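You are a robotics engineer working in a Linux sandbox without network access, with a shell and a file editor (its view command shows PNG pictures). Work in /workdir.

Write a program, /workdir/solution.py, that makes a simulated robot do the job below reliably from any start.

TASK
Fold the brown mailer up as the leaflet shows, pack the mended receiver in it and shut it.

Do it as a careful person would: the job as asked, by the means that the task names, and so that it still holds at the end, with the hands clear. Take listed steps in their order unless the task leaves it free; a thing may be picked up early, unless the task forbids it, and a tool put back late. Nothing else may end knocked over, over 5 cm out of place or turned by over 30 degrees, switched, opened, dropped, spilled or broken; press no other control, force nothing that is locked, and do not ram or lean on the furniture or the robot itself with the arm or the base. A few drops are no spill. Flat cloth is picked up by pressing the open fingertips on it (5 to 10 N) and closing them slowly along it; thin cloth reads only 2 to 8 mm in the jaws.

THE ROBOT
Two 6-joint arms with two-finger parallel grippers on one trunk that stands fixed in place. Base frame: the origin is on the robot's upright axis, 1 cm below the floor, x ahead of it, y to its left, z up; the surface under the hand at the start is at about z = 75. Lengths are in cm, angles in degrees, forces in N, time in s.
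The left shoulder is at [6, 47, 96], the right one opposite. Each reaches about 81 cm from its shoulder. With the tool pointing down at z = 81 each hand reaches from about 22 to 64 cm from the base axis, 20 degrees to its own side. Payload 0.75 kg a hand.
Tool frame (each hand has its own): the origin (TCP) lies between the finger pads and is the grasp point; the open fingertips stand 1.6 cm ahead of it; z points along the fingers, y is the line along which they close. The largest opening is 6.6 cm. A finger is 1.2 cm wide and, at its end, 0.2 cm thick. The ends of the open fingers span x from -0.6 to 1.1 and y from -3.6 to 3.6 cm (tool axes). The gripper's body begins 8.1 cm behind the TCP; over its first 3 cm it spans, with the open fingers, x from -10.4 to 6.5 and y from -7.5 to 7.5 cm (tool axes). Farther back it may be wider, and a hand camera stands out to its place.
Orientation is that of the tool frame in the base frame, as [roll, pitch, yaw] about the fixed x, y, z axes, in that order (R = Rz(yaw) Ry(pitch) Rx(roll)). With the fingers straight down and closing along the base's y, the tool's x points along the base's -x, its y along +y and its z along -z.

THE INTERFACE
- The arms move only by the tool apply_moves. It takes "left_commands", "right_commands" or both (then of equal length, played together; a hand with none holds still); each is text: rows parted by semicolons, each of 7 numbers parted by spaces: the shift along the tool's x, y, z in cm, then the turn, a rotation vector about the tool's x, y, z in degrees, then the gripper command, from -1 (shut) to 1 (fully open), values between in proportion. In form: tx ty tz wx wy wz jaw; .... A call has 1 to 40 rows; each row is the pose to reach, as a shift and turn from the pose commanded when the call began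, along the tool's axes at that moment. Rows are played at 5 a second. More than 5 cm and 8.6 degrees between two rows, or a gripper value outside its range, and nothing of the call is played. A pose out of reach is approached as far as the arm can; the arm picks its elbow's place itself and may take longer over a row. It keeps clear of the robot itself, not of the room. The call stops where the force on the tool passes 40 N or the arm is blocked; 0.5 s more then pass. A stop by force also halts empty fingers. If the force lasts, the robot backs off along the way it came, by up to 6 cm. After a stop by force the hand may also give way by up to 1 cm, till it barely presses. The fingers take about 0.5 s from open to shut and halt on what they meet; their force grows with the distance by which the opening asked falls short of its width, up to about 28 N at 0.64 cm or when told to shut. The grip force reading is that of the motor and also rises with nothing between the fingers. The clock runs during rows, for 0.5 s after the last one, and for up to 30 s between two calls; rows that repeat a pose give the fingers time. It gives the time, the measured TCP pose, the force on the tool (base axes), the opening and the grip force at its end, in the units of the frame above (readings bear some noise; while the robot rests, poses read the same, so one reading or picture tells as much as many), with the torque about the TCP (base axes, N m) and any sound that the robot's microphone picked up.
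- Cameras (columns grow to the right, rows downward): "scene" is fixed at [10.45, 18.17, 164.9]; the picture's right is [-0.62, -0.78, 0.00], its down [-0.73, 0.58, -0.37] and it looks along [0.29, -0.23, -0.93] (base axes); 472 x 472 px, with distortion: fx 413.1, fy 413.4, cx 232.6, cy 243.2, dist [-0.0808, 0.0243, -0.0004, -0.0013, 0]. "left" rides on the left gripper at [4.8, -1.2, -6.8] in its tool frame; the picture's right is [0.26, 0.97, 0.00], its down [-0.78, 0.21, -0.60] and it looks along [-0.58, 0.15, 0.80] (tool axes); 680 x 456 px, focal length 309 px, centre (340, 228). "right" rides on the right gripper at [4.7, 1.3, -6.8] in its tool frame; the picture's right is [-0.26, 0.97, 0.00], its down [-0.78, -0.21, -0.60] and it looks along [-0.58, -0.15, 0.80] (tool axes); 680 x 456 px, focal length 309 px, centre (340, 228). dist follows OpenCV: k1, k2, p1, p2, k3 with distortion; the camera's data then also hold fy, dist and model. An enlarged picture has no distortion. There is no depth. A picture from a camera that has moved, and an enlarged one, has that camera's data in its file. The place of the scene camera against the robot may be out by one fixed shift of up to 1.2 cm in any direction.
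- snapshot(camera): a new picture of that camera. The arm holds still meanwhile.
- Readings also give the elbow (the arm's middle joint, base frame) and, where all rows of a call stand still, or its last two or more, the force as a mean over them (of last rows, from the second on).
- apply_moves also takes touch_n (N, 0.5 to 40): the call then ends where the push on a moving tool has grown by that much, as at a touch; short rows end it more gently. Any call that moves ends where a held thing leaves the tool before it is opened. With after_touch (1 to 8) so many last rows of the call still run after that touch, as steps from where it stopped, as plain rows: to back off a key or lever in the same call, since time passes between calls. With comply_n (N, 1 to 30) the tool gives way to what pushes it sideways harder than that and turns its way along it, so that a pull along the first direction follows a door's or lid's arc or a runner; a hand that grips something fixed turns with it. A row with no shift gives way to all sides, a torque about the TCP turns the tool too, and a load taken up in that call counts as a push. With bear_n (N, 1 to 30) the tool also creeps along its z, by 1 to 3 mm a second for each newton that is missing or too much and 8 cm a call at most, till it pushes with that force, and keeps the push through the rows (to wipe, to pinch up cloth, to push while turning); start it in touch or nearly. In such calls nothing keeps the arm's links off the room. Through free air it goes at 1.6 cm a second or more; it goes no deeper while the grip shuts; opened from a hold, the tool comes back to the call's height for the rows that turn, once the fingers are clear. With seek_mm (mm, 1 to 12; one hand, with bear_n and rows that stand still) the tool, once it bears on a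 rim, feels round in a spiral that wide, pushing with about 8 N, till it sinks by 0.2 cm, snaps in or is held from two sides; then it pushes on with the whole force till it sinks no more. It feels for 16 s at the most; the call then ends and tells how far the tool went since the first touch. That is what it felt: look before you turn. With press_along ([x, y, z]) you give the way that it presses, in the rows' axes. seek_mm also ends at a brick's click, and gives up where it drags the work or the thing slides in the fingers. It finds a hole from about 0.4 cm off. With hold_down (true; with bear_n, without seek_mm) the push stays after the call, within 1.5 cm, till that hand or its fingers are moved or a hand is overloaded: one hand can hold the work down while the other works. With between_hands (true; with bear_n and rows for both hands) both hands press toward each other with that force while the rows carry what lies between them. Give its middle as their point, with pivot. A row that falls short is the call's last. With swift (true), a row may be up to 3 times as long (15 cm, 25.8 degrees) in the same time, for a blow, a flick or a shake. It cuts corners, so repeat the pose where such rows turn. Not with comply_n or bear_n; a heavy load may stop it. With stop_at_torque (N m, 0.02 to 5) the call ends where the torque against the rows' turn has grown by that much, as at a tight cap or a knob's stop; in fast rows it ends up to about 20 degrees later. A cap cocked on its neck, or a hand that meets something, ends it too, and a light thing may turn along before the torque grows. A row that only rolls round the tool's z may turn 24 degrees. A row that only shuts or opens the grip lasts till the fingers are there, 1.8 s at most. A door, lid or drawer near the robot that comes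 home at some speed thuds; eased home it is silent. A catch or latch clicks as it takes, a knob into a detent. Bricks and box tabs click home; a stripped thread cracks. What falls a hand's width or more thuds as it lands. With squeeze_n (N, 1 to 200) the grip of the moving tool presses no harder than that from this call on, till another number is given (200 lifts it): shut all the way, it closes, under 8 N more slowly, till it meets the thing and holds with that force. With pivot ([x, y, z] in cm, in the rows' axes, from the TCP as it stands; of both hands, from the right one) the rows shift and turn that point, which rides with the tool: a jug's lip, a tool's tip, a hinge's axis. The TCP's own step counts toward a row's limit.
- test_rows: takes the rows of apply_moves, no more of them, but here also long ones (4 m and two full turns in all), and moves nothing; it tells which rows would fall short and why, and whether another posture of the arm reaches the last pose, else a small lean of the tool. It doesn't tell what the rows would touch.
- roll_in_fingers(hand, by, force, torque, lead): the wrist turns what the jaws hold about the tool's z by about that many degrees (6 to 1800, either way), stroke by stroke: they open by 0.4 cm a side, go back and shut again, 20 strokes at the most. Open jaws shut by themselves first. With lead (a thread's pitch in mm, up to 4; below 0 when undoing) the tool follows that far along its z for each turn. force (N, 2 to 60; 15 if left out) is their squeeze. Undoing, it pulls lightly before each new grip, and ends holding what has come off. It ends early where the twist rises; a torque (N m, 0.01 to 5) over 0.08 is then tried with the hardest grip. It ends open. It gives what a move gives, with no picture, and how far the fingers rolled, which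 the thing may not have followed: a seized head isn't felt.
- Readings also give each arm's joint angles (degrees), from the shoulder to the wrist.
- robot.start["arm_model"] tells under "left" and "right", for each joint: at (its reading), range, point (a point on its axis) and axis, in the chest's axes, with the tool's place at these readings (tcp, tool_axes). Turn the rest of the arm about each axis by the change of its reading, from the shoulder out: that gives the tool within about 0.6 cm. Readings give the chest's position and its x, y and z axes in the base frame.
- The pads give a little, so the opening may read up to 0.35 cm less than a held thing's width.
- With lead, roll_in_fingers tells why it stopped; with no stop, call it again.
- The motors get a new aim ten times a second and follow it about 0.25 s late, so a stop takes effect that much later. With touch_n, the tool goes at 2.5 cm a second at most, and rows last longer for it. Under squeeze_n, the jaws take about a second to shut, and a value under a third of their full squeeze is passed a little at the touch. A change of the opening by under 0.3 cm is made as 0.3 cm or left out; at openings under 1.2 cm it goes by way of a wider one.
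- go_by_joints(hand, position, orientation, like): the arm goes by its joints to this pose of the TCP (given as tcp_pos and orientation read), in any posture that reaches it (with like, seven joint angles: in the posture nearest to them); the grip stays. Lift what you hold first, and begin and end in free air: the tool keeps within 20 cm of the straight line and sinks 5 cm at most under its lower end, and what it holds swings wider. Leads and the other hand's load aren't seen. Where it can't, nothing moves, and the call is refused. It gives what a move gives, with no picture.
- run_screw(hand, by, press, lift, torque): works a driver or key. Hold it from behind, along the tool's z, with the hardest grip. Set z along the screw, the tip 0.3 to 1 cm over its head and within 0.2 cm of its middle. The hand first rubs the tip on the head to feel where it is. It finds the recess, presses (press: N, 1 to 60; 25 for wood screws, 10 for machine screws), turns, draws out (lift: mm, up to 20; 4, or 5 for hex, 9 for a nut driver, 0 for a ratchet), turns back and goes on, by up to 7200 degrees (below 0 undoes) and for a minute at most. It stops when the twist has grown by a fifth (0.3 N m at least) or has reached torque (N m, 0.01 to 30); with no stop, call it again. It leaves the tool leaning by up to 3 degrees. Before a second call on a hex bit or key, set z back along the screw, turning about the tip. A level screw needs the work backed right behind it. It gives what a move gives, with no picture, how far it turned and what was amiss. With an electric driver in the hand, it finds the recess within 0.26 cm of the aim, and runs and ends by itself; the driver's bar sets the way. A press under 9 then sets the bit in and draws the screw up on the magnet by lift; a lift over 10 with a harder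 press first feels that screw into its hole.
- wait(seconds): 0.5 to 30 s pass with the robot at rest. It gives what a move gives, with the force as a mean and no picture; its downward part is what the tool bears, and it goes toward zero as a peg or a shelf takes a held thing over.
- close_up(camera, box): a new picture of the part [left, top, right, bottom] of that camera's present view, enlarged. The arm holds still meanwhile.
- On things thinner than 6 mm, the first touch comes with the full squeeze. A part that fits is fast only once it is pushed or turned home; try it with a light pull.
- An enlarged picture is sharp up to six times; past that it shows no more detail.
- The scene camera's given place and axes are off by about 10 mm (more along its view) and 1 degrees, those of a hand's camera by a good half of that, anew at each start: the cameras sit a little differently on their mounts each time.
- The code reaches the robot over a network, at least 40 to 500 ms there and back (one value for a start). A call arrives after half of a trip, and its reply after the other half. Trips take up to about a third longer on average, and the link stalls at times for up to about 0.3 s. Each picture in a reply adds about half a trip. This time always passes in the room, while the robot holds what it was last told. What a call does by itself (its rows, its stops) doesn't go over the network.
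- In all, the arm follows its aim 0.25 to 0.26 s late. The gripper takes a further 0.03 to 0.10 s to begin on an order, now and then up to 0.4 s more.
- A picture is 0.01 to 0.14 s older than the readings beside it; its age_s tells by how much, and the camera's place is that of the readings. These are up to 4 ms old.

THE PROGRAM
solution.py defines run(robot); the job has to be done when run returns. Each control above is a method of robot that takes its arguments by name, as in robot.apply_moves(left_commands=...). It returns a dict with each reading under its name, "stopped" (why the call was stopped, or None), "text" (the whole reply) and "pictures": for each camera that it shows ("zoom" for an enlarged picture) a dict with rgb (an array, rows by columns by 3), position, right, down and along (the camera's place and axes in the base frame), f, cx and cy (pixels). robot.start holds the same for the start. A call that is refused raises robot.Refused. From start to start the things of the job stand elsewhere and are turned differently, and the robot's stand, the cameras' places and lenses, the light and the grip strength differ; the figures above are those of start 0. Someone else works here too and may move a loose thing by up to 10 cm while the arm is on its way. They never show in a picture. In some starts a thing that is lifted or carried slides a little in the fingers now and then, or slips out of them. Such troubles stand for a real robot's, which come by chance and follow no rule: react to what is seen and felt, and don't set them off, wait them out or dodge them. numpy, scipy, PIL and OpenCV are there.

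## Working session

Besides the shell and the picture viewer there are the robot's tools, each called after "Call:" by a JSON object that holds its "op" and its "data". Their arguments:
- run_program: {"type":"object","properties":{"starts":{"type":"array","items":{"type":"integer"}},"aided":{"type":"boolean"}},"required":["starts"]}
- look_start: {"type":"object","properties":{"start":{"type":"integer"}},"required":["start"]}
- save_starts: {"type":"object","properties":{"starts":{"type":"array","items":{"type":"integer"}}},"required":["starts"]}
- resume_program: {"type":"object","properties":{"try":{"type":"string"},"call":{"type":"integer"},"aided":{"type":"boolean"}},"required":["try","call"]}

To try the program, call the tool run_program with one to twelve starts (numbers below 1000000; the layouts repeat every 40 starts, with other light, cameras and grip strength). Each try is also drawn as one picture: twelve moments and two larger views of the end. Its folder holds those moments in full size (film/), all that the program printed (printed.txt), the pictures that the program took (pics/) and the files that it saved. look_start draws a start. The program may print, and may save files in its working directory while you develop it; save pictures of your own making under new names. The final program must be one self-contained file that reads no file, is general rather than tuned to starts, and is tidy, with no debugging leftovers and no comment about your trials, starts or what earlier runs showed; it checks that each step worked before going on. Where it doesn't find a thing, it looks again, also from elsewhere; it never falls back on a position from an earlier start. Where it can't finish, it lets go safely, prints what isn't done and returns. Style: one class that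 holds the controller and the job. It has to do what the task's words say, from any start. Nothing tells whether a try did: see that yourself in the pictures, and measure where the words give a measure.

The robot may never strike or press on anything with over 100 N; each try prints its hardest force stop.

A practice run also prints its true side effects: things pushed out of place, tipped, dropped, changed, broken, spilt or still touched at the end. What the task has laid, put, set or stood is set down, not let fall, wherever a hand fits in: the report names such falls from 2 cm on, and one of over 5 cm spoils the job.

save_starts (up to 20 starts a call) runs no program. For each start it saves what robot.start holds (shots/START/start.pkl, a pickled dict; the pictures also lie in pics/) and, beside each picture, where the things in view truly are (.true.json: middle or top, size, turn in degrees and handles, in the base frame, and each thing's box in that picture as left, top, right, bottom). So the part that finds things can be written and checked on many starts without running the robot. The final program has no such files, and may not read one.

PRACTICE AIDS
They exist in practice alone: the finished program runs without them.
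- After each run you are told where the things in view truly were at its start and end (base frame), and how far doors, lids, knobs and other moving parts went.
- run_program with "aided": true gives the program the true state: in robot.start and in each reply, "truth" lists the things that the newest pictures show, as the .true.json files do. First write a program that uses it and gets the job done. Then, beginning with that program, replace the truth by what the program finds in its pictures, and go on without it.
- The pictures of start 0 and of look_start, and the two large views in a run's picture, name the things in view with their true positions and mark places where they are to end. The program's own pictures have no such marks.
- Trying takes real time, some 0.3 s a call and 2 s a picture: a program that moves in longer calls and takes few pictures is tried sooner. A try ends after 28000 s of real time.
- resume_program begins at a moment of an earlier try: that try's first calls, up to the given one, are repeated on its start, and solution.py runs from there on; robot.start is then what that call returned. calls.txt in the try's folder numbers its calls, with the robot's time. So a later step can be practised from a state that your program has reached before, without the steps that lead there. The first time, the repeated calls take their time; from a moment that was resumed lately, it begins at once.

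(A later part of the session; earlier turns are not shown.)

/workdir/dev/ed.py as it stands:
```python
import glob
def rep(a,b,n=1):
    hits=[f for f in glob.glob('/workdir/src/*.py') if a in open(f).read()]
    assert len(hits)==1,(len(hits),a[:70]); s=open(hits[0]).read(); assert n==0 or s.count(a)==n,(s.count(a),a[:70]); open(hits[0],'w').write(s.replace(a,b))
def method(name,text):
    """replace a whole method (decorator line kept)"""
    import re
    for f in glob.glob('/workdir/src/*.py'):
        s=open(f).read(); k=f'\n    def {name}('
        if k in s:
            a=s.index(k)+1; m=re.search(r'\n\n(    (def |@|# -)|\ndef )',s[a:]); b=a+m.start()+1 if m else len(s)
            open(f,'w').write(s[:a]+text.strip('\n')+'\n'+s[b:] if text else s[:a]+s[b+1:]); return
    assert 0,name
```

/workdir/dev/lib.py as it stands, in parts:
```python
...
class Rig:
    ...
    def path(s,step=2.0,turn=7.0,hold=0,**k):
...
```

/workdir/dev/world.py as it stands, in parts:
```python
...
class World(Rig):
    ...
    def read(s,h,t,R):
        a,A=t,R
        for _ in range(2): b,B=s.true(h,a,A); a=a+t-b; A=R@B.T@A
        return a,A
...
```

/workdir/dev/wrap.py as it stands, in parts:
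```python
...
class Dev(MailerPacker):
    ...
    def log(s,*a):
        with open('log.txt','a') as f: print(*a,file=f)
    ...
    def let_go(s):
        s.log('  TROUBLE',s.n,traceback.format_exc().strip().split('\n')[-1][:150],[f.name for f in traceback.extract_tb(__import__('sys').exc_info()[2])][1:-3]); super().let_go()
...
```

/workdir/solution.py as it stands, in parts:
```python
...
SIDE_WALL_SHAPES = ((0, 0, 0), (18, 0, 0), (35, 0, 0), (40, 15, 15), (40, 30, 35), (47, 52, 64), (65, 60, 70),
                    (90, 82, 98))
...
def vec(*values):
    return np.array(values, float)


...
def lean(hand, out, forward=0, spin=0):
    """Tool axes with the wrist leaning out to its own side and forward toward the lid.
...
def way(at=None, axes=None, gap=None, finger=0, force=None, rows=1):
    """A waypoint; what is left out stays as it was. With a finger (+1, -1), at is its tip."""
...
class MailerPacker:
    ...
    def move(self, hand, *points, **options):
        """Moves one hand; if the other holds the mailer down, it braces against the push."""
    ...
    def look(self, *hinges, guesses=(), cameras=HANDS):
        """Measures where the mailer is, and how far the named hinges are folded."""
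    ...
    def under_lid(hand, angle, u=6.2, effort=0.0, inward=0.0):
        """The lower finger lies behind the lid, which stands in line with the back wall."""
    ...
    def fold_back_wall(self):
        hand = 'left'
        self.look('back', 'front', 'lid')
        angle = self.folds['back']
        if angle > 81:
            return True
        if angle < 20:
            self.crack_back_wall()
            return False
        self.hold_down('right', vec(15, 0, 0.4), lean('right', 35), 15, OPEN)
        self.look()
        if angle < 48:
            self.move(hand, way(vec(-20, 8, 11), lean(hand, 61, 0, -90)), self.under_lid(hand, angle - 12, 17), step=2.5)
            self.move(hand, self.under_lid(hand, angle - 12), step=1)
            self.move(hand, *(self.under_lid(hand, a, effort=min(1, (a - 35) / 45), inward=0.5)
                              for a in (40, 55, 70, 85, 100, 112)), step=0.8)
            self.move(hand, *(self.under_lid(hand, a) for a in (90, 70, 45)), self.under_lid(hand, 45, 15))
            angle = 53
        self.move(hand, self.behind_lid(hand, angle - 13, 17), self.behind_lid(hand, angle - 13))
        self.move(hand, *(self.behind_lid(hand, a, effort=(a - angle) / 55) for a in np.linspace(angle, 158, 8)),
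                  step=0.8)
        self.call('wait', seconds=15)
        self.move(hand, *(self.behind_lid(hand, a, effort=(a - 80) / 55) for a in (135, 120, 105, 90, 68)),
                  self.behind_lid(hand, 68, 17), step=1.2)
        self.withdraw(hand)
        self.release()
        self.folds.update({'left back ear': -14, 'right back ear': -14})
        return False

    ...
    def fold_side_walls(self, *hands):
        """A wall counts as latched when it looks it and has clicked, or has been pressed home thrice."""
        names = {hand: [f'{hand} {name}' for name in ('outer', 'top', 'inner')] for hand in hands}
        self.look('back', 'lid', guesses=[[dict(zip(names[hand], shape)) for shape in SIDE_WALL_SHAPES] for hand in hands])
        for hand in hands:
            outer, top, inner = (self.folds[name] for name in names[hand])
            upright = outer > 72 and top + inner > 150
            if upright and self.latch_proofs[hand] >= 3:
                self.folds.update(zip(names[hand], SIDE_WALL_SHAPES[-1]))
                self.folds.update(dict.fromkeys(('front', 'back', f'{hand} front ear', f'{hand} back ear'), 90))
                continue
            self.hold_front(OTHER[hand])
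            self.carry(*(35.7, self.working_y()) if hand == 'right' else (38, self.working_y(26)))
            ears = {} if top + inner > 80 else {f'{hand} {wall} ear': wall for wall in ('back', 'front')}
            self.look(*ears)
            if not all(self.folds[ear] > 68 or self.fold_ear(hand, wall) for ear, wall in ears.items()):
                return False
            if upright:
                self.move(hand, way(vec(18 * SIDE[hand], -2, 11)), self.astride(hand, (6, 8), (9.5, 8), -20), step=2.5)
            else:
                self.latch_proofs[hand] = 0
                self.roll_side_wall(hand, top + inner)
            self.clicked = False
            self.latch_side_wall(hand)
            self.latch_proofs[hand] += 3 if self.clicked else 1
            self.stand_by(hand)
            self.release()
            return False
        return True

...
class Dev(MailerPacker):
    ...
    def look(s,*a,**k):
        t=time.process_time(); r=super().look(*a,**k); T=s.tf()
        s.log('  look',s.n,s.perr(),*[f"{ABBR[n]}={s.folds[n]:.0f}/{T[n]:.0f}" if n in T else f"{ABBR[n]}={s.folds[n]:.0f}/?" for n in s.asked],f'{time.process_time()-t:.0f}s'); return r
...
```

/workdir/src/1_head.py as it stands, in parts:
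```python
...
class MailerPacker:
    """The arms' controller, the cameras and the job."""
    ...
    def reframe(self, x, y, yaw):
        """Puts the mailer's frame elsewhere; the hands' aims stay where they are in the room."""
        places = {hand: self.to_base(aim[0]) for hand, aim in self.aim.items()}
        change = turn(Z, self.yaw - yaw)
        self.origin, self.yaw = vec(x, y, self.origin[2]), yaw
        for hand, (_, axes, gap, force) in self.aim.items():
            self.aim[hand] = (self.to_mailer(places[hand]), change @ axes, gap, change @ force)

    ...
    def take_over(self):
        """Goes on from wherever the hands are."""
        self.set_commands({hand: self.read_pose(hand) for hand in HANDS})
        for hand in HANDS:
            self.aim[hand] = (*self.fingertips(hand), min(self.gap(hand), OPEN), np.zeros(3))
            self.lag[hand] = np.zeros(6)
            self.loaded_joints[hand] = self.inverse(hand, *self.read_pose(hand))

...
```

```bash
cd /workdir; cat > dev/x_rec.py <<'E'
class Exp(Dev):
    def work(s):
        s.log('START',s.robot.start['stopped'],[l for l in s.robot.start['text'].split('\n') if not l.startswith(('chest','left_j','right_j','left_el','right_el','left_to','right_to'))])
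        s.reading=s.robot.start; s.skip=0; s.reframe(35.8,4.2,-90.2); s.take_over(); s.log(s.adrift)
        MailerPacker.let_go(s); s.skip=1
        super().work()
E
./build dev "resume='120_start78/step9',until=10,cls=Exp" dev/x_rec.py
```

```text
(no output)
```

Call:
{"op": "resume_program", "data": {"try": "120_start78", "call": 227, "aided": true}}

```text
start 78: the program ran to its end; ended at 670 s after 33 calls; force stops 0; side effects: none; picture: runs/122_start78/film.png
truly, at the start (base frame, cm): brown mailer middle [29.7, 4.7, 74.7], turned -62.0 degrees; mended receiver middle [53.3, -17.3, 75.7], turned -106.0 degrees; brown mailer inside top [30.0, 4.9, 74.8], turned -62.0 degrees; brown mailer right inner wall middle [37.5, -10.2, 74.7], turned to -0.0 degrees (shut 90.0, open 0.0); brown mailer right wall top middle [36.2, -7.7, 74.7], turned to -0.0 degrees (shut 90.0, open 0.0); brown mailer right front ear middle [27.6, -7.9, 74.7], turned to -0.0 degrees (shut 90.0, open 0.0); brown mailer back wall middle [36.6, 8.4, 74.7], turned to -0.0 degrees (shut 90.0, open 0.0); brown mailer right outer wall middle [34.8, -5.0, 74.7], turned to -0.0 degrees (shut 90.0, open 0.0); brown mailer left back ear middle [31.7, 17.3, 74.7], turned to 0.0 degrees (shut 90.0, open 0.0); brown mailer left outer wall middle [24.5, 14.4, 74.7], turned to -0.0 degrees (shut 90.0, open 0.0); brown mailer lid middle [43.3, 11.9, 74.7], turned to -0.0 degrees (shut 90.0, open 0.0); brown mailer left lid wing middle [39.1, 20.0, 74.7], turned to 0.0 degrees (shut 90.0, open 0.0); brown mailer left wall top middle [23.1, 17.1, 74.7], turned to -0.0 degrees (shut 90.0, open 0.0); brown mailer right back ear middle [41.2, -0.8, 74.7], turned to 0.0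 degrees (shut 90.0, open 0.0); brown mailer left inner wall middle [21.8, 19.6, 74.7], turned to -0.0 degrees (shut 90.0, open 0.0); brown mailer front wall middle [22.8, 1.1, 74.7], turned to 0.0 degrees (shut 90.0, open 0.0)
truly, at the end (base frame, cm): brown mailer middle [34.9, 4.2, 74.7], turned -90.0 degrees; mended receiver middle [55.2, -28.8, 75.7], turned -96.0 degrees; brown mailer inside top [35.3, 4.2, 74.8], turned -90.0 degrees; brown mailer right lid wing middle [39.9, -4.9, 85.0], turned to 1.3 degrees (shut 90.0, open 0.0); brown mailer left lid wing middle [39.8, 13.3, 85.0], turned to 2.7 degrees (shut 90.0, open 0.0); brown mailer right wall top middle [34.9, -3.8, 80.0], turned to 86.2 degrees (shut 90.0, open 0.0); brown mailer left inner wall middle [34.9, 21.1, 74.8], turned to -0.0 degrees (shut 90.0, open 0.0); brown mailer tuck flap middle [39.5, 4.2, 92.2], turned to 0.0 degrees (shut 90.0, open 0.0); brown mailer right outer wall middle [34.9, -4.1, 77.3], turned to 89.5 degrees (shut 90.0, open 0.0); brown mailer right inner wall middle [34.9, -3.4, 77.4], turned to 93.0 degrees (shut 90.0, open 0.0); brown mailer left wall top middle [34.9, 18.2, 74.7], turned to 0.2 degrees (shut 90.0, open 0.0); brown mailer right front ear middle [32.0, -3.8, 77.2], turned to 89.4 degrees (shut 90.0, open 0.0); brown mailer left front ear middle [32.0, 12.4, 77.2], turned to 85.7 degrees (shut 90.0, open 0.0); brown mailer right back ear middle [37.9, -3.8, 77.2], turned to 89.4 degrees (shut 90.0, open 0.0); brown mailer left back ear middle [37.9, 12.4, 77.2], turned to 86.1 degrees (shut 90.0, open 0.0); brown mailer left outer wall middle [34.9, 15.2, 74.7], turned to 0.8 degrees (shut 90.0, open 0.0)
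truly, parts that move: brown mailer right inner wall turns from 90 (shut) to 0 (open) degrees: -0 at the start, -0 to 109.7 on the way, 93 at the end; brown mailer right wall top turns from 90 (shut) to 0 (open) degrees: -0 at the start, -0.5 to 98.1 on the way, 86.2 at the end; brown mailer right front ear turns from 90 (shut) to 0 (open) degrees: -0 at the start, -0 to 89.9 on the way, 89.4 at the end; brown mailer back wall turns from 90 (shut) to 0 (open) degrees: -0 at the start, -0 to 92.7 on the way, 88.6 at the end; brown mailer right outer wall turns from 90 (shut) to 0 (open) degrees: -0 at the start, -0 to 90.4 on the way, 89.5 at the end; brown mailer left back ear turns from 90 (shut) to 0 (open) degrees: 0 at the start, 0 to 86.1 on the way, 86.1 at the end; brown mailer left outer wall turns from 90 (shut) to 0 (open) degrees: -0 at the start, -0 to 0.9 on the way, 0.8 at the end; brown mailer lid turns from 90 (shut) to 0 (open) degrees: -0 at the start, -0 to 11.3 on the way, 4.9 at the end
The receiver is packed and the mailer is shut.
```

```bash
cd /workdir; head -1 runs/122_start78/log.txt | cut -c1-1100; tail -n +2 runs/122_start78/log.txt | grep -v -E "hold_front|carry|erect" | cut -c1-140 | head -40
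```

```text
START stopped (right hand): the held thing left the tool; the commanded pose is now the measured one ['clock: 588.2', 'left_tcp_pos: [30.41, 7.93, 78.48]', 'left_orientation: [-178.6, 32.2, 91.1]', 'left_contact_force: [0.9, -0.3, -1.1]', 'left_finger_gap: 0.19', 'left_grip_force: 32.9', 'right_tcp_pos: [33.64, -4.43, 78.72]', 'right_orientation: [163.9, 17.8, 173.7]', 'right_contact_force: [-1.4, -1.5, 1.8]', 'right_finger_gap: 2.48', 'right_grip_force: 1.7', 'stopped (right hand): the held thing left the tool; the commanded pose is now the measured one']
{'left': False, 'right': False}
    . 215 let_go r[ 0. -0. -0.]g2.5 l[-0.  -0.  -0.1]g0.3 BW=86 rO=89 rT=98 rI=52
    . 218 let_go r[ 0.1  0.  -0. ]g4.5 rO=50 rT=57 rI=28
    . 219 withdraw r[-0.1  0.  -0.1]g4.5
    . 220 travel r[-0.1  0.2 -0. ]g6.5
    . 221 let_go l[-0.1 -0.   0. ]g2.3
    . 222 withdraw l[-0.  -0.  -0.1]g2.3
    . 223 travel l[-0.1  0.1  0. ]g6.6
== 9 folding the right side wall n223 clock610 real22
  look 225 at[ 35.9   4.5  74.2 -89.4] err[ 0.6  0.2 -0.3 -0.4] BW=87/? LID=7/? rI=64/28 rO=51/50 rT=52/57 2s
  look 225 at[ 35.9   4.5  74.2 -89.4] err[ 0.6  0.2 -0.3 -0.4] FW=89/? 1s
  look 229 at[ 35.7   4.5  74.2 -89. ] err[ 0.6  0.2 -0.3  1. ] 0s
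    . 230 roll_side_wall r[-0.2  0.1  0. ]g6.3 rT=64
    . 231 roll_side_wall r[ 0.1  0.3 -0.1]g5.5 rO=83 rI=31
    . 232 roll_side_wall r[-0.1  0.1  0.3]g2.6 rfe=90 rO=90 rT=98 rI=49
    . 233 latch_side_wall r[ 0.1  0.1 -0.1]g2.3 rT=88 rI=75
    . 234 latch_side_wall r[-0.  -0.1 -0.1]g1.1 rT=69 rI=110
  !! 235  ['heard: click']
    . 235 latch_side_wall r[ 0.1 -0.2 -0.4]g0.9 LID=6 rT=81 rI=100
    . 236 latch_side_wall r[0.  0.  0.1]g2.3
    . 237 latch_side_wall r[0.1 0.  0.8]g0.4
    . 238 latch_side_wall r[ 0.2 -0.   0.1]g0.4 rT=86 rI=93
    . 239 latch_side_wall r[ 0.1 -0.2  0.1]g0.4
    . 240 travel r[-0.   0.1 -0.1]g6.6
    . 241 release l[-0.1 -0.2 -0. ]g3.6
    . 242 withdraw l[ 0.1 -0.1 -0.1]g3.6
    . 243 travel l[ 0.1  0.  -0. ]g6.6
  look 245 at[ 35.6   4.5  74.2 -89.8] err[ 0.7  0.3 -0.3  0.2] BW=90/? LID=4/? rI=96/93 rO=90/90 rT=90/86 2s
END n245 clock670 real91 FW=90 BW=89 LID=5 lfe=86 lbe=86 lw=3 rfe=89 rbe=89 rO=90 rT=86 rI=93
```

```bash
cd /workdir; cat src/2_vision.py; ./build; python3 -m pyflakes solution.py; awk 'length>120{print FILENAME": "FNR": "length}' solution.py; grep -nE "open\(|pickle|truth|print\(" solution.py
```

```text
    # ---------------------------------------------------------------- cameras

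    @staticmethod
    def nominal_mount(hand):
        """A hand camera in tool axes; a camera's axes are its right, down and along."""
        side = SIDE[hand]
        along, right = unit([-0.5764, -0.153 * side, 0.8027]), vec(-0.256 * side, 0.9667, 0)
        return {'position': vec(4.77, 1.28 * side, -6.78), 'axes': tool_axes(along, np.cross(along, right))}

    @staticmethod
    def project(view, points):
        x, y, depth = ((points - view['position']) @ view['axes']).T
        depth = np.maximum(depth, 0.5)
        x, y = x / depth, y / depth
        if 'dist' in view:
            k1, k2, p1, p2, k3 = view['dist']
            r2 = np.minimum(x * x + y * y, 1.5)
            scale = 1 + k1 * r2 + k2 * r2 ** 2 + k3 * r2 ** 3
            x, y = (x * scale + 2 * p1 * x * y + p2 * (r2 + 2 * x * x),
                    y * scale + 2 * p2 * x * y + p1 * (r2 + 2 * y * y))
        return np.array([view['f'] * x + view['cx'] - 0.5,
                         view.get('fy', view['f']) * y + view['cy'] - 0.5]).T

    @staticmethod
    def nudged(view, change):
        """The view with its camera shifted and turned by six numbers."""
        return {**view, 'position': view['position'] + change[:3],
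                'axes': view['axes'] @ cv2.Rodrigues(np.radians(change[3:]))[0]}

    @staticmethod
    def sample(image, pixels, outside=0.0):
        return map_coordinates(image, [pixels[..., 1], pixels[..., 0]], order=1, cval=outside)

    def on_level(self, view, pixels, height):
        """Where the rays through the pixels meet a level that high over the table."""
        rays = np.stack([(pixels[..., 0] + 0.5 - view['cx']) / view['f'],
                         (pixels[..., 1] + 0.5 - view['cy']) / view['f'],
                         np.ones(pixels.shape[:-1])], -1) @ view['axes'].T
        drop = view['position'][2] - self.origin[2] - height
        return view['position'] + rays * drop / np.maximum(-rays[..., 2:], 1e-3)

    def place_camera(self, view):
        hand = view['camera']
        tcp, axes = self.true_pose(hand, *view['read pose'])
        view.update(position=tcp + axes @ self.mounts[hand]['position'], axes=axes @ self.mounts[hand]['axes'])

    def snapshot(self, camera):
        """A picture with its camera's place and its maps of brightness and of warmth of colour."""
        if camera not in self.fresh_views:
            view = dict(self.call('snapshot', camera=camera)['pictures'][camera], camera=camera)
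            view['axes'] = np.column_stack([view['right'], view['down'], view['along']])
            if camera in HANDS:
                view['read pose'] = self.read_pose(camera)
                self.place_camera(view)
            self.fresh_views[camera] = self.with_colours(view)
        return self.fresh_views[camera]

    @staticmethod
    def with_colours(view):
        red, green, blue = cv2.split(cv2.GaussianBlur(view['rgb'].astype(np.float32), (0, 0), 0.7))
        unclipped = np.where(red > 248, np.maximum(red, 0.95 * green * green / (blue + 1)), red)
        view['bright'] = (red + green + blue) / 3
        view['warm'] = (unclipped - blue) / (unclipped + blue + 12)
        return view

    def classes(self, view):
        """Soft masks of what looks like card, and of what is lit and looks unlike it."""
        warm, bright = self.table_colour.get(view['camera'], (-0.04, np.percentile(view['bright'], 65)))
        card = np.clip((view['warm'] - warm - 0.12) / 0.08, 0, 1)
        light = view['bright'] / bright
        return card * np.clip((light - 0.2) / 0.1, 0, 1), (1 - card) * np.clip((light - 0.3) / 0.25, 0, 1)

    def table_grid(self, spacing):
        """Points on the table: rows run along x, columns along y."""
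        x, y = np.meshgrid(np.arange(-10, 85, spacing), np.arange(-55, 60, spacing), indexing='ij')
        return np.stack([x, y, np.full(x.shape, self.origin[2])], -1)

    # ---------------------------------------------------------------- the flat blank as a gauge

    def sample_blank(self):
        """Draws a map of the blank's panels and spreads points along their edges."""
        self.panel_map = np.full((1200, 1200), -1, np.int32)
        points, tangents, owners = [], [], []
        for index, (_, _, _, outline) in enumerate(PANELS.values()):
            cv2.fillPoly(self.panel_map, [np.int32(np.round(20 * outline[:, 1::-1] + 600))], index)
            for start, end in zip(outline, np.roll(outline, -1, 0)):
                count = int(np.linalg.norm(end - start) / 0.6)
                points += [start + (end - start) * (i + 0.5) / count for i in range(count)]
                tangents += [unit(end - start)] * count
                owners += [index] * count
        self.edges = np.array(points), np.array(tangents), np.array(owners)
        free = self.panel_at(self.edges[0] + 0.6 * np.cross(tangents, Z)) < 0
        self.rim = self.edges[0][free] + CARD * Z, self.edges[1][free]

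    def panel_at(self, points):
        cells = np.clip(20 * points[..., :2] + 600.5, 0, 1199).astype(int)
        return self.panel_map[cells[..., 0], cells[..., 1]]

    def find_blank(self, views):
        """Matches the blank's shape to the table as seen from above; tells how well it fits."""
        grid, evidence = self.table_grid(0.5), 0
        for view in views:
            card, other = self.classes(view)
            trust = 1 if view['camera'] == 'scene' else 0.4
            evidence = evidence + trust * self.sample(card - other, self.project(view, grid))
        span = np.arange(-30, 30.1, 0.5)
        patch = np.stack(np.meshgrid(span, span, [0.0], indexing='ij'), -1)[:, :, 0]
        matches = []
        for yaw in range(SQUARE - 180, SQUARE + 180, 3):
            shape = np.float32(self.panel_at(patch @ turn(Z, yaw)) >= 0)
            around = cv2.dilate(shape, cv2.getStructuringElement(cv2.MORPH_ELLIPSE, (15, 15))) - shape
            scores = cv2.matchTemplate(np.float32(np.clip(evidence, -1, 1)),
                                       shape / shape.sum() - around / around.sum(), cv2.TM_CCORR)
            row, column = np.unravel_index(scores.argmax(), scores.shape)
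            matches.append((scores.max() / 2, *grid[row + 60, column + 60, :2], yaw))
        score, x, y, yaw = max(matches)
        if score > 0.35:
            self.reframe(x, y, yaw)
        return score > 0.35

    def outline_in(self, view, points, tangents):
        """An outline's pixels, and the direction to its left in the picture."""
        pixels = self.project(view, points)
        along = self.project(view, points + 0.02 * tangents) - pixels
        return pixels, along[:, ::-1] * (-1, 1) / (np.linalg.norm(along, axis=1)[:, None] + 1e-9)

    def best_shift(self, image, pixels, normals, reach, width):
        """The shift in the picture at which the image rises most across the outline."""
        span = np.arange(-reach, reach + 1, 2)
        shifts = np.stack(np.meshgrid(span, span), -1).reshape(-1, 1, 2)
        rise = (self.sample(image, pixels + shifts + width * normals, np.nan)
                - self.sample(image, pixels + shifts - width * normals, np.nan))
        return shifts[np.nansum(np.clip(rise, -0.6, 0.6), 1).argmax(), 0]

    @staticmethod
    def peaks(strength, preference, offsets):
        """Each row's preferred peak, to a fraction of a pixel, and its preference."""
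        rows, best = np.arange(len(strength)), preference.argmax(1)
        inner = np.clip(best, 1, len(offsets) - 2)
        before, at, after = (strength[rows, inner + i] for i in (-1, 0, 1))
        fraction = np.clip(0.25 * (before - after) / np.minimum(before - 2 * at + after, -1e-3), -0.5, 0.5)
        return offsets[inner] + fraction, preference[rows, best] * (best == inner)

    def fit_camera(self, view, points, found, normals, start, stiffness, tolerance):
        def misfit(change):
            across = ((self.project(self.nudged(view, change), points) - found) * normals).sum(1)
            return np.r_[across, change * stiffness]
        return least_squares(misfit, start, loss='cauchy', f_scale=tolerance, max_nfev=15)

    def fit_mount(self, hand, views):
        """Finds how a hand camera sits from the outline of its own open fingers."""
        bright = np.max([view['bright'] for view in views], 0)
        camera = {**views[0], **self.nominal_mount(hand)}
        points, tangents = [], []
        for finger in (1, -1):
            corners = FINGER_OUTLINE * vec(1, finger, 1)
            for start, end in zip(corners[[0, 2, 3]], corners[[1, 3, 4]]):
                points += [start + (end - start) * share for share in np.linspace(0.1, 0.9, 13)]
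                tangents += [unit(end - start) * finger] * 13
        points, tangents, change = np.array(points), np.array(tangents), np.zeros(6)
        for search, reach in ((70, 6), (10, 5), (0, 4), (0, 3)):
            pixels, normals = self.outline_in(self.nudged(camera, change), points, tangents)
            for finger in np.split(np.arange(len(points)), 2):
                pixels[finger] += self.best_shift(np.log(bright + 8), pixels[finger], normals[finger], search, 3)
            offsets = np.arange(-reach, reach + 0.1, 0.5)
            across = self.sample(bright, pixels[:, None] + offsets[:, None] * normals[:, None], np.nan)
            rise = np.nan_to_num(across[:, 3:] - across[:, :-3])
            offset, strength = self.peaks(rise, rise, offsets[:-3] + 0.75)
            good = strength > 10
            found = pixels + offset[:, None] * normals
            change = self.fit_camera(camera, points[good], found[good], normals[good], change, 1, 1 + search).x
        fitted = self.nudged(camera, change)
        self.mounts[hand] = {'position': fitted['position'], 'axes': fitted['axes']}

    def gauge_camera(self, view):
        """A camera's pose in the mailer's frame, from the flat blank's rim, with its weights."""
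        points, tangents = self.to_base(self.rim[0]), self.rim[1] @ self.rotation().T
        card, other = self.classes(view)
        shift = self.best_shift(np.where(card + other > 0.5, other - card, np.nan),
                                *self.outline_in(view, points[::2], tangents[::2]), 60, 7)
        change = np.r_[0, 0, 0, np.degrees(vec(shift[1], -shift[0], 0) / view['f']) * 0.85]
        tint = view['warm'] * view['bright']
        for reach in (30, 20, 12, 8, 5, 3, 3):
            pixels, normals = self.outline_in(self.nudged(view, change), points, tangents)
            offsets = np.arange(-reach - 3, reach + 3.1, 0.5)
            across = pixels[:, None] + offsets[:, None] * normals[:, None]
            tints = self.sample(tint, across)
            fall = tints[:, 4:-8] - tints[:, 8:-4]
            is_rim = (self.sample(card, across[:, :-12]) > 0.5) & (self.sample(other, across[:, 12:]) > 0.3)
            offset, strength = self.peaks(fall, fall * is_rim / (1 + (offsets[6:-6] / reach) ** 2), offsets[6:-6])
            good = strength > 3
            if good.sum() < 50:
                return None
            found = pixels + offset[:, None] * normals
            fit = self.fit_camera(view, points[good], found[good], normals[good], change,
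                                  np.repeat([0.08, 0.016], 3) * reach, reach / 5)
            change = fit.x
        if np.median(abs(fit.fun)) > 0.45:
            return None
        spread = 2 * np.linalg.pinv(fit.jac.T @ fit.jac) + np.diag(np.repeat([0.04, 0.1], 3) ** 2)
        fitted = self.nudged(view, change)
        return (self.to_mailer(fitted['position']), self.rotation().T @ fitted['axes'],
                np.linalg.inv(np.linalg.cholesky(spread)))

    def fit_arms(self, views):
        """Solves for both arms' errors and the blank's pose; tells whether the views agree."""
        gauged = []
        for view in views:
            self.place_camera(view)
            hand, measured = view['camera'], self.gauge_camera(view)
            if measured:
                statics = self.statics(hand, self.inverse(hand, *view['read pose']))
                gauged.append((hand, (*view['read pose'], *statics), *measured))
        usual = np.tile(np.repeat([1.5, 0.15, 0.5, 0.3], [6, 3, 3, 6]), 2)

        def misfit(values):
            errors, rotation = dict(zip(HANDS, np.split(values[4:], 2))), turn(Z, values[3])
            misfits = []
            for hand, arm, position, axes, weights in gauged:
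                tcp, tool = self.with_errors(errors[hand], *arm)
                shift = tcp + tool @ self.mounts[hand]['position'] - values[:3] - rotation @ position
                twist = Rotation.from_matrix((rotation @ axes).T @ tool @ self.mounts[hand]['axes'])
                misfits += list(weights @ np.r_[shift, twist.as_rotvec(degrees=True)])
            return np.r_[misfits, values[4:] / usual]

        start = np.concatenate([self.origin, [self.yaw], *self.arm_errors.values()])
        fit = least_squares(misfit, start, loss='soft_l1', f_scale=2, max_nfev=25)
        self.arm_errors = dict(zip(HANDS, np.split(fit.x[4:], 2)))
        self.origin, self.yaw = fit.x[:3], fit.x[3]
        self.aim = {hand: (*self.fingertips(hand), OPEN, np.zeros(3)) for hand in HANDS}
        agreeing = [hand for (hand, *_), rest in zip(gauged, fit.fun[:-36].reshape(-1, 6))
                    if np.linalg.norm(rest) < 8]
        return min(map(agreeing.count, HANDS)) >= len(views) / 3

    def note_table_colour(self, views):
        around = self.to_base(self.rim[0] + 4 * np.cross(self.rim[1], Z))
        for camera in {view['camera'] for view in views}:
            colours = []
            for view in (view for view in views if view['camera'] == camera):
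                pixels = self.project(view, around)
                pixels = pixels[self.sample(self.classes(view)[1], pixels) > 0.6]
                colours += zip(self.sample(view['warm'], pixels), self.sample(view['bright'], pixels))
            if len(colours) > 20:
                self.table_colour[camera] = np.median(colours, 0)

    def survey_table(self, views):
        """Finds the foot of the leaflet behind and the seam to the wooden table on the right."""
        grid, layers = self.table_grid(0.25), []
        for view in views:
            self.place_camera(view)
            warm, bright = self.table_colour[view['camera']]
            unlike = np.maximum((view['warm'] - warm) / 0.09, np.log((view['bright'] + 1) / bright) / 0.4)
            unlike = np.where(view['bright'] > 0.55 * bright, np.clip(unlike, 0, 1), np.nan)
            layers.append(self.sample(unlike, self.project(view, grid), np.nan))
        seen = np.isfinite(layers).sum(0)
        unlike = np.where(seen > 0, np.nansum(layers, 0) / np.maximum(seen, 1), np.nan)
        unlike[cv2.dilate(np.uint8(self.panel_at(self.to_mailer(grid)) >= 0), np.ones((5, 5))) > 0] = np.nan

        def border(outward, sideways, distances, span):
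            best = (0, 0, 0)
            for slope in np.tan(np.radians(np.arange(-12, 12.1, 1))):
                points = (np.add.outer(distances, slope * (span - span.mean()))[..., None] * outward
                          + span[:, None] * sideways)
                strips = self.sample(unlike, 4 * (points - grid[0, 0])[..., 1::-1], np.nan)
                rise = sum(np.nansum(strips[4 + i:len(strips) - 4 + i] - strips[4 - i:-4 - i], 1) for i in (1, 2, 4))
                rise = (rise / 3 - 0.5 * np.nansum(strips[:-8], 1)) / len(span)
                best = max(best, (rise.max(), distances[4 + rise.argmax()] - slope * span.mean(), slope))
            if best[0] < 0.12:
                raise RuntimeError('the free part of the table could not be made out')
            return outward.sum() * vec(*best[1:])

        self.table_side = border(-V, U, np.arange(5, 54, 0.25), np.arange(26, 58, 0.5))
        self.leaflet = border(U, V, np.arange(48, 80, 0.25), self.side_y(60) + np.arange(21, 55, 0.5))

    # ---------------------------------------------------------------- following the folds

    def weigh(self, view, thing, other):
        """Adds to a view what a shape gains by covering a pixel, and its edges at two scales."""
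        unsure = cv2.morphologyEx(np.uint8(view['bright'] < 0.2 * self.table_colour[view['camera']][1]),
                                  cv2.MORPH_OPEN, np.ones((7, 7)))
        for hand in HANDS:
            at, axes = self.fingertips(hand)
            parts = self.hand_parts(hand, self.gap(hand))
            for part in parts[:2] if hand == view['camera'] else parts:
                corners = self.project(view, self.to_base(part @ axes.T + at))
                cv2.fillConvexPoly(unsure, cv2.convexHull(np.int32(corners)), 1)
        view['clear'] = np.float32(1 - cv2.dilate(unsure, np.ones((9, 9))))
        view['gain'] = np.float32((thing - other) * view['clear'])
        view['slopes'] = {}
        for blur in (1, 3):
            layers = cv2.GaussianBlur(cv2.merge([np.log(view['bright'] + 10), 2 * view['warm']]), (0, 0), blur)
            across, down = (cv2.Sobel(layers, -1, *order) * blur / 8 for order in ((1, 0), (0, 1)))
            view['slopes'][blur] = cv2.merge([(across * across).sum(2), (across * down).sum(2),
                                              (down * down).sum(2), view['clear']])
        return view

    def mailer_view(self, view):
        card, other = self.classes(view)
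        height, width = card.shape
        x, y, _ = self.on_level(view, np.stack(np.meshgrid(range(width), range(height)), -1), 0).transpose(2, 0, 1)
        on_table = (x < self.leaflet_x(y) - 0.5) & (y > self.side_y(x) + 0.5) & (y < self.side_y(x) + 75)
        self.weigh(view, card * np.where(on_table, 1, 0.3), other)
        view['card spots'] = np.nonzero((card * view['clear'])[::3, ::3] > 0.5)
        view['shades'] = np.log(view['bright'][::3, ::3][view['card spots']] + 10)
        return view

    @staticmethod
    def unevenness(view, polygons):
        """How many card pixels differ in shade from the rest of their panel; later panels lie on top."""
        panels = np.zeros(view['gain'][::3, ::3].shape, np.uint8)
        for number, polygon in enumerate(polygons, 1):
            cv2.fillPoly(panels, [np.int32(16 / 3 * polygon)], number, shift=4)
        owners = panels[view['card spots']]
        means = np.bincount(owners, view['shades']) / np.maximum(np.bincount(owners), 1)
        return 5 * np.minimum(((view['shades'] - means[owners]) / 0.5) ** 2, 1)[owners > 0].sum()

    @staticmethod
    def panel_frames(folds):
        """Each panel's rotation and shift from the flat blank."""
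        frames = {None: (np.eye(3), np.zeros(3))}
        for name, (parent, hinge, axis, _) in PANELS.items():
            rotation, shift = frames[parent]
            fold = turn(axis, folds[name])
            frames[name] = (rotation @ fold, shift + rotation @ (hinge - fold @ hinge))
        return tuple(np.array(part) for part in zip(*(frames[name] for name in PANELS)))

    def shape_score(self, view, polygons, points, tangents, blur):
        """How well a shape covers the right pixels and lays its edges on the picture's edges."""
        mask = np.zeros(view['gain'].shape, np.uint8)
        for polygon in polygons:
            cv2.fillPoly(mask, [np.int32(16 * polygon)], 1, shift=4)
        cover = cv2.mean(view['gain'], mask)[0] * cv2.countNonZero(mask)
        pixels = self.project(view, points)
        dx, dy = (self.project(view, points + 0.6 * tangents) - pixels).T
        xx, xy, yy, clear = cv2.remap(view['slopes'][blur], np.float32(pixels[None]), None, cv2.INTER_LINEAR)[0].T
        length = np.hypot(dx, dy) + 1e-6
        slope = np.sqrt(np.maximum(xx * dy * dy - 2 * xy * dx * dy + yy * dx * dx, 0)) / length
        return cover + 4 * (clear * length * (slope / (slope + 0.05) - 0.3)).sum()

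    def mailer_score(self, views, state, blur):
        rotations, shifts = self.panel_frames(state)
        placed = turn(Z, state['yaw'])
        rotations, shifts = placed @ rotations, shifts @ placed.T + vec(state['x'], state['y'], self.origin[2])
        flat, tangents, owners = (np.concatenate([part, part]) for part in self.edges)
        flat[len(flat) // 2:, 2] = CARD
        points = np.einsum('nij,nj->ni', rotations[owners], flat) + shifts[owners]
        tangents = np.einsum('nij,nj->ni', rotations[owners], tangents)
        faces = [(panel[3] + height * Z) @ rotation.T + shift
                 for panel, rotation, shift in zip(PANELS.values(), rotations, shifts) for height in (0.04, 0.26)]
        cuts = np.cumsum([len(face) for face in faces])[:-1]
        centres = np.array([face.mean(0) for face in faces[::2]])
        local = (points - shifts[:, None]) @ rotations
        score = 0
        for view in views:
            eye = (view['position'] - shifts[:, None]) @ rotations
            share = (CARD / 2 - eye[..., 2]) / (local[..., 2] - eye[..., 2] + 1e-9)
            crossed = self.panel_at(eye + share[..., None] * (local - eye)) == np.arange(len(PANELS))[:, None]
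            shown = ~(crossed & (share > 0) & (share < 1)).any(0)
            polygons = np.split(self.project(view, np.vstack(faces)), cuts)
            nearness = 100 * (centres[:, 2] > 1) - np.linalg.norm(centres - view['position'], axis=1)
            score += (self.shape_score(view, polygons, points[shown], tangents[shown], blur)
                      - self.unevenness(view, [polygons[2 * i] for i in nearness.argsort()]))
        return score

    @staticmethod
    def climb(score, state, steps, scales):
        """Betters the state by one kind of step at a time, ever finer."""
        for scale in scales:
            blur = 3 if scale > 1 else 1
            best = score(state, blur)
            for step in steps:
                for direction in (scale, -scale):
                    for stride in range(8):
                        trial = {**state, **{name: state[name] + direction * by for name, by in step.items()}}
                        value = score(trial, blur)
                        if value < best + 0.5:
                            break
                        state, best = trial, value
                    if stride:
                        break
        return state

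    def fit_mailer(self, views, guesses):
        """The mailer's pose and folds; guesses holds lists of other folds that are worth a try."""
        def score(state, blur):
            return self.mailer_score(views, state, blur)

        state = {**self.folds, 'x': self.origin[0], 'y': self.origin[1], 'yaw': self.yaw}
        steps = [{'x': 0.15}, {'y': 0.15}, {'yaw': 0.8}]
        for blur, scales in ((3, (4, 2, 1)), (1, ())):
            for options in guesses:
                state = max([state] + [{**state, **option} for option in options], key=lambda s: score(s, blur))
            state = self.climb(score, state, steps, scales)
        names = [name for name in PANELS if any(name in options[0] for options in guesses)]
        steps += [{name: 2} for name in names]
        steps += [{PANELS[name][0]: 2, name: -2.8} for name in names if PANELS[name][0] in names]
        return self.climb(score, state, steps, (2, 1, 0.5, 0.25))

    def look(self, *hinges, guesses=(), cameras=HANDS):
        """Measures where the mailer is, and how far the named hinges are folded."""
        views = [self.mailer_view(self.snapshot(camera)) for camera in cameras if camera != self.holder]
        guesses = [[{name: angle} for angle in range(-40, 101, 5)] for name in hinges] + list(guesses)
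        if not self.holder:
            shifts = itertools.product(np.arange(-10, 11, 2.5), repeat=2)
            guesses.insert(0, [{'x': self.origin[0] + dx, 'y': self.origin[1] + dy} for dx, dy in shifts])
        state = self.fit_mailer(views, guesses)
        self.reframe(state['x'], state['y'], state['yaw'])
        self.folds = {name: state[name] for name in PANELS}

    # ---------------------------------------------------------------- finding the receiver

    def receiver_score(self, view, state, blur):
        rotation = turn(Z, state['yaw'])
        centre = vec(state['x'], state['y'], self.origin[2] + RECEIVER[2] / 2)
        signs = np.array([(x, y, z) for z in (1, -1) for x, y in ((1, 1), (-1, 1), (-1, -1), (1, -1))])
        corners = signs * RECEIVER / 2 @ rotation.T + centre
        sides = np.roll(corners[:4], -1, 0) - corners[:4]
        points = np.vstack([corners[:4] + share * sides for share in np.linspace(0.1, 0.9, 9)])
        tangents = np.tile([unit(side) for side in sides], (9, 1))
        outline = cv2.convexHull(np.float32(self.project(view, corners)))
        return self.shape_score(view, [outline], points, tangents, blur), cv2.contourArea(outline)

    def spot_receiver(self, view):
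        """The place and yaw of the blue thing of the receiver's size on this table, or None."""
        warm, bright = self.table_colour[view['camera']]
        blue = np.clip((warm - view['warm'] - 0.1) / 0.1, 0, 1)
        light = view['bright'] / bright
        count, blobs = cv2.connectedComponents(cv2.dilate(np.uint8(blue > 0.9), np.ones((5, 5))))
        found = []
        for label in range(1, count):
            pixels = np.argwhere((blobs == label) & (blue > 0.5))[:, ::-1]
            x, y, _ = self.on_level(view, (pixels.min(0) + pixels.max(0)) / 2, RECEIVER[2] / 2)
            if len(pixels) < 40 or not (10 < x < self.leaflet_x(y) + 12 and -6 < y - self.side_y(x) < 75):
                continue
            thing = cv2.fillConvexPoly(np.zeros_like(blue), cv2.convexHull(np.int32(pixels)), 1)
            self.weigh(view, thing, (1 - thing) * np.clip((light - 0.3) / 0.4, 0, 1))

            def score(state, blur):
                return self.receiver_score(view, state, blur)[0]

            state = {'x': x, 'y': y}
            for scales in ((4, 2), (4, 2, 1, 0.5)):
                state = max(({**state, 'yaw': yaw} for yaw in range(0, 180, 10)), key=lambda s: score(s, 3))
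                state = self.climb(score, state, [{'x': 0.15}, {'y': 0.15}, {'yaw': 2}], scales)
            value, area = self.receiver_score(view, state, 1)
            found.append((value / max(area, thing.sum()), state['x'], state['y'], state['yaw']))
        return max(found)[1:] if found and max(found)[0] > 0.45 else None

solution.py: 1265: 121
solution.py: 1400: 123
1569:                print(f'{name}: {trouble}')
1599:            print(f'The hands could not be taken clear: {trouble}')
1601:            print('Not done: ' + ', '.join(name for name, *_ in remaining))
1603:            print('The receiver is packed and the mailer is shut.')
python3.13: No module named pyflakes
```

```bash
cd /workdir; python3 - <<'E'
import sys; sys.path.insert(0,'dev')
from ed import *
rep('''            self.move(hand, way(vec(-20, 8, 11), lean(hand, 61, 0, -90)), self.under_lid(hand, angle - 12, 17), step=2.5)
''','''            self.move(hand, way(vec(-20, 8, 11), lean(hand, 61, 0, -90)), self.under_lid(hand, angle - 12, 17),
                      step=2.5)
''')
rep('''        self.look('back', 'lid', guesses=[[dict(zip(names[hand], shape)) for shape in SIDE_WALL_SHAPES] for hand in hands])
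''','''        shapes = [[dict(zip(names[hand], shape)) for shape in SIDE_WALL_SHAPES] for hand in hands]
        self.look('back', 'lid', guesses=shapes)
''')
E
./build; python3 - <<'E'
import ast,re
s=open('/workdir/solution.py').read(); t=ast.parse(s)
names=[n.name for n in ast.walk(t) if isinstance(n,ast.FunctionDef)]+[x.id for n in t.body if isinstance(n,ast.Assign) for g in n.targets for x in ast.walk(g) if isinstance(x,ast.Name)]
print([n for n in set(names) if len(re.findall(r'\b'+n+r'\b',s))<2])
for f in ast.walk(t):
    if isinstance(f,ast.FunctionDef):
        st={n.id for n in ast.walk(f) if isinstance(n,ast.Name) and isinstance(n.ctx,ast.Store)}|{a.arg for a in f.args.args}
        ld={n.id for n in ast.walk(f) if isinstance(n,ast.Name) and isinstance(n.ctx,ast.Load)}
        if st-ld-{'_','self'}: print(f.name,st-ld-{'_','self'})
E
grep -n "#" solution.py | grep -v -- "-----" | cut -c1-140; ls tmp | grep -i leaf; ls -d runs/00* runs/1_* runs/2_* 2>/dev/null | head; find runs -maxdepth 3 -name "*zoom*.png" | sort | head -5
```

```text
['__init__']
22:# The gripper, in tool axes.
25:WRIST = 19.97  # behind the TCP
29:# The soft joints: sag and give in degrees per N m, the lag from friction in degrees.
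37:SQUARE = -90  # the mailer's yaw when its lid points straight away from the robot
43:# The folds of a side wall's outer panel, top and inner panel, from flat to latched.
46:# Out from the blank's middle, toward the lid and up; then the hand's lean out, forward and its spin.
148:        self.leaflet = vec(np.inf, 0)      # the line of its foot: x at y = 0, and slope
149:        self.table_side = vec(-np.inf, 0)  # where the neighbouring table begins: y at x = 0, and slope
154:        self.adrift = {}         # whether a hand's commanded pose is only roughly known
155:        self.receiver = None     # its x, y and yaw in the base frame, as last seen
156:        self.holder = None       # the hand that holds the mailer
157:        self.carrying = False    # whether the right hand holds the receiver
348:            # Card that snaps between the fingers is reported like a loss of the held thing.
1197:        self.folds.update({'left front ear': -18, 'right front ear': -18})  # the side flaps bend them back
1386:            # Rocking outward lifts the inner finger, which helps the tab over the floor.
1537:            if lid_angle() < 13:  # a wing has landed on its side wall
runs/003_start34
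runs/004_start34
runs/005_start21
runs/006_start21
runs/007_start21
runs/008_start21
runs/009_start21
runs/003_start34/pics/001_zoom.png
runs/003_start34/pics/002_zoom.png
runs/003_start34/pics/003_zoom.png
runs/003_start34/pics/004_zoom.png
runs/003_start34/pics/005_zoom.png
```

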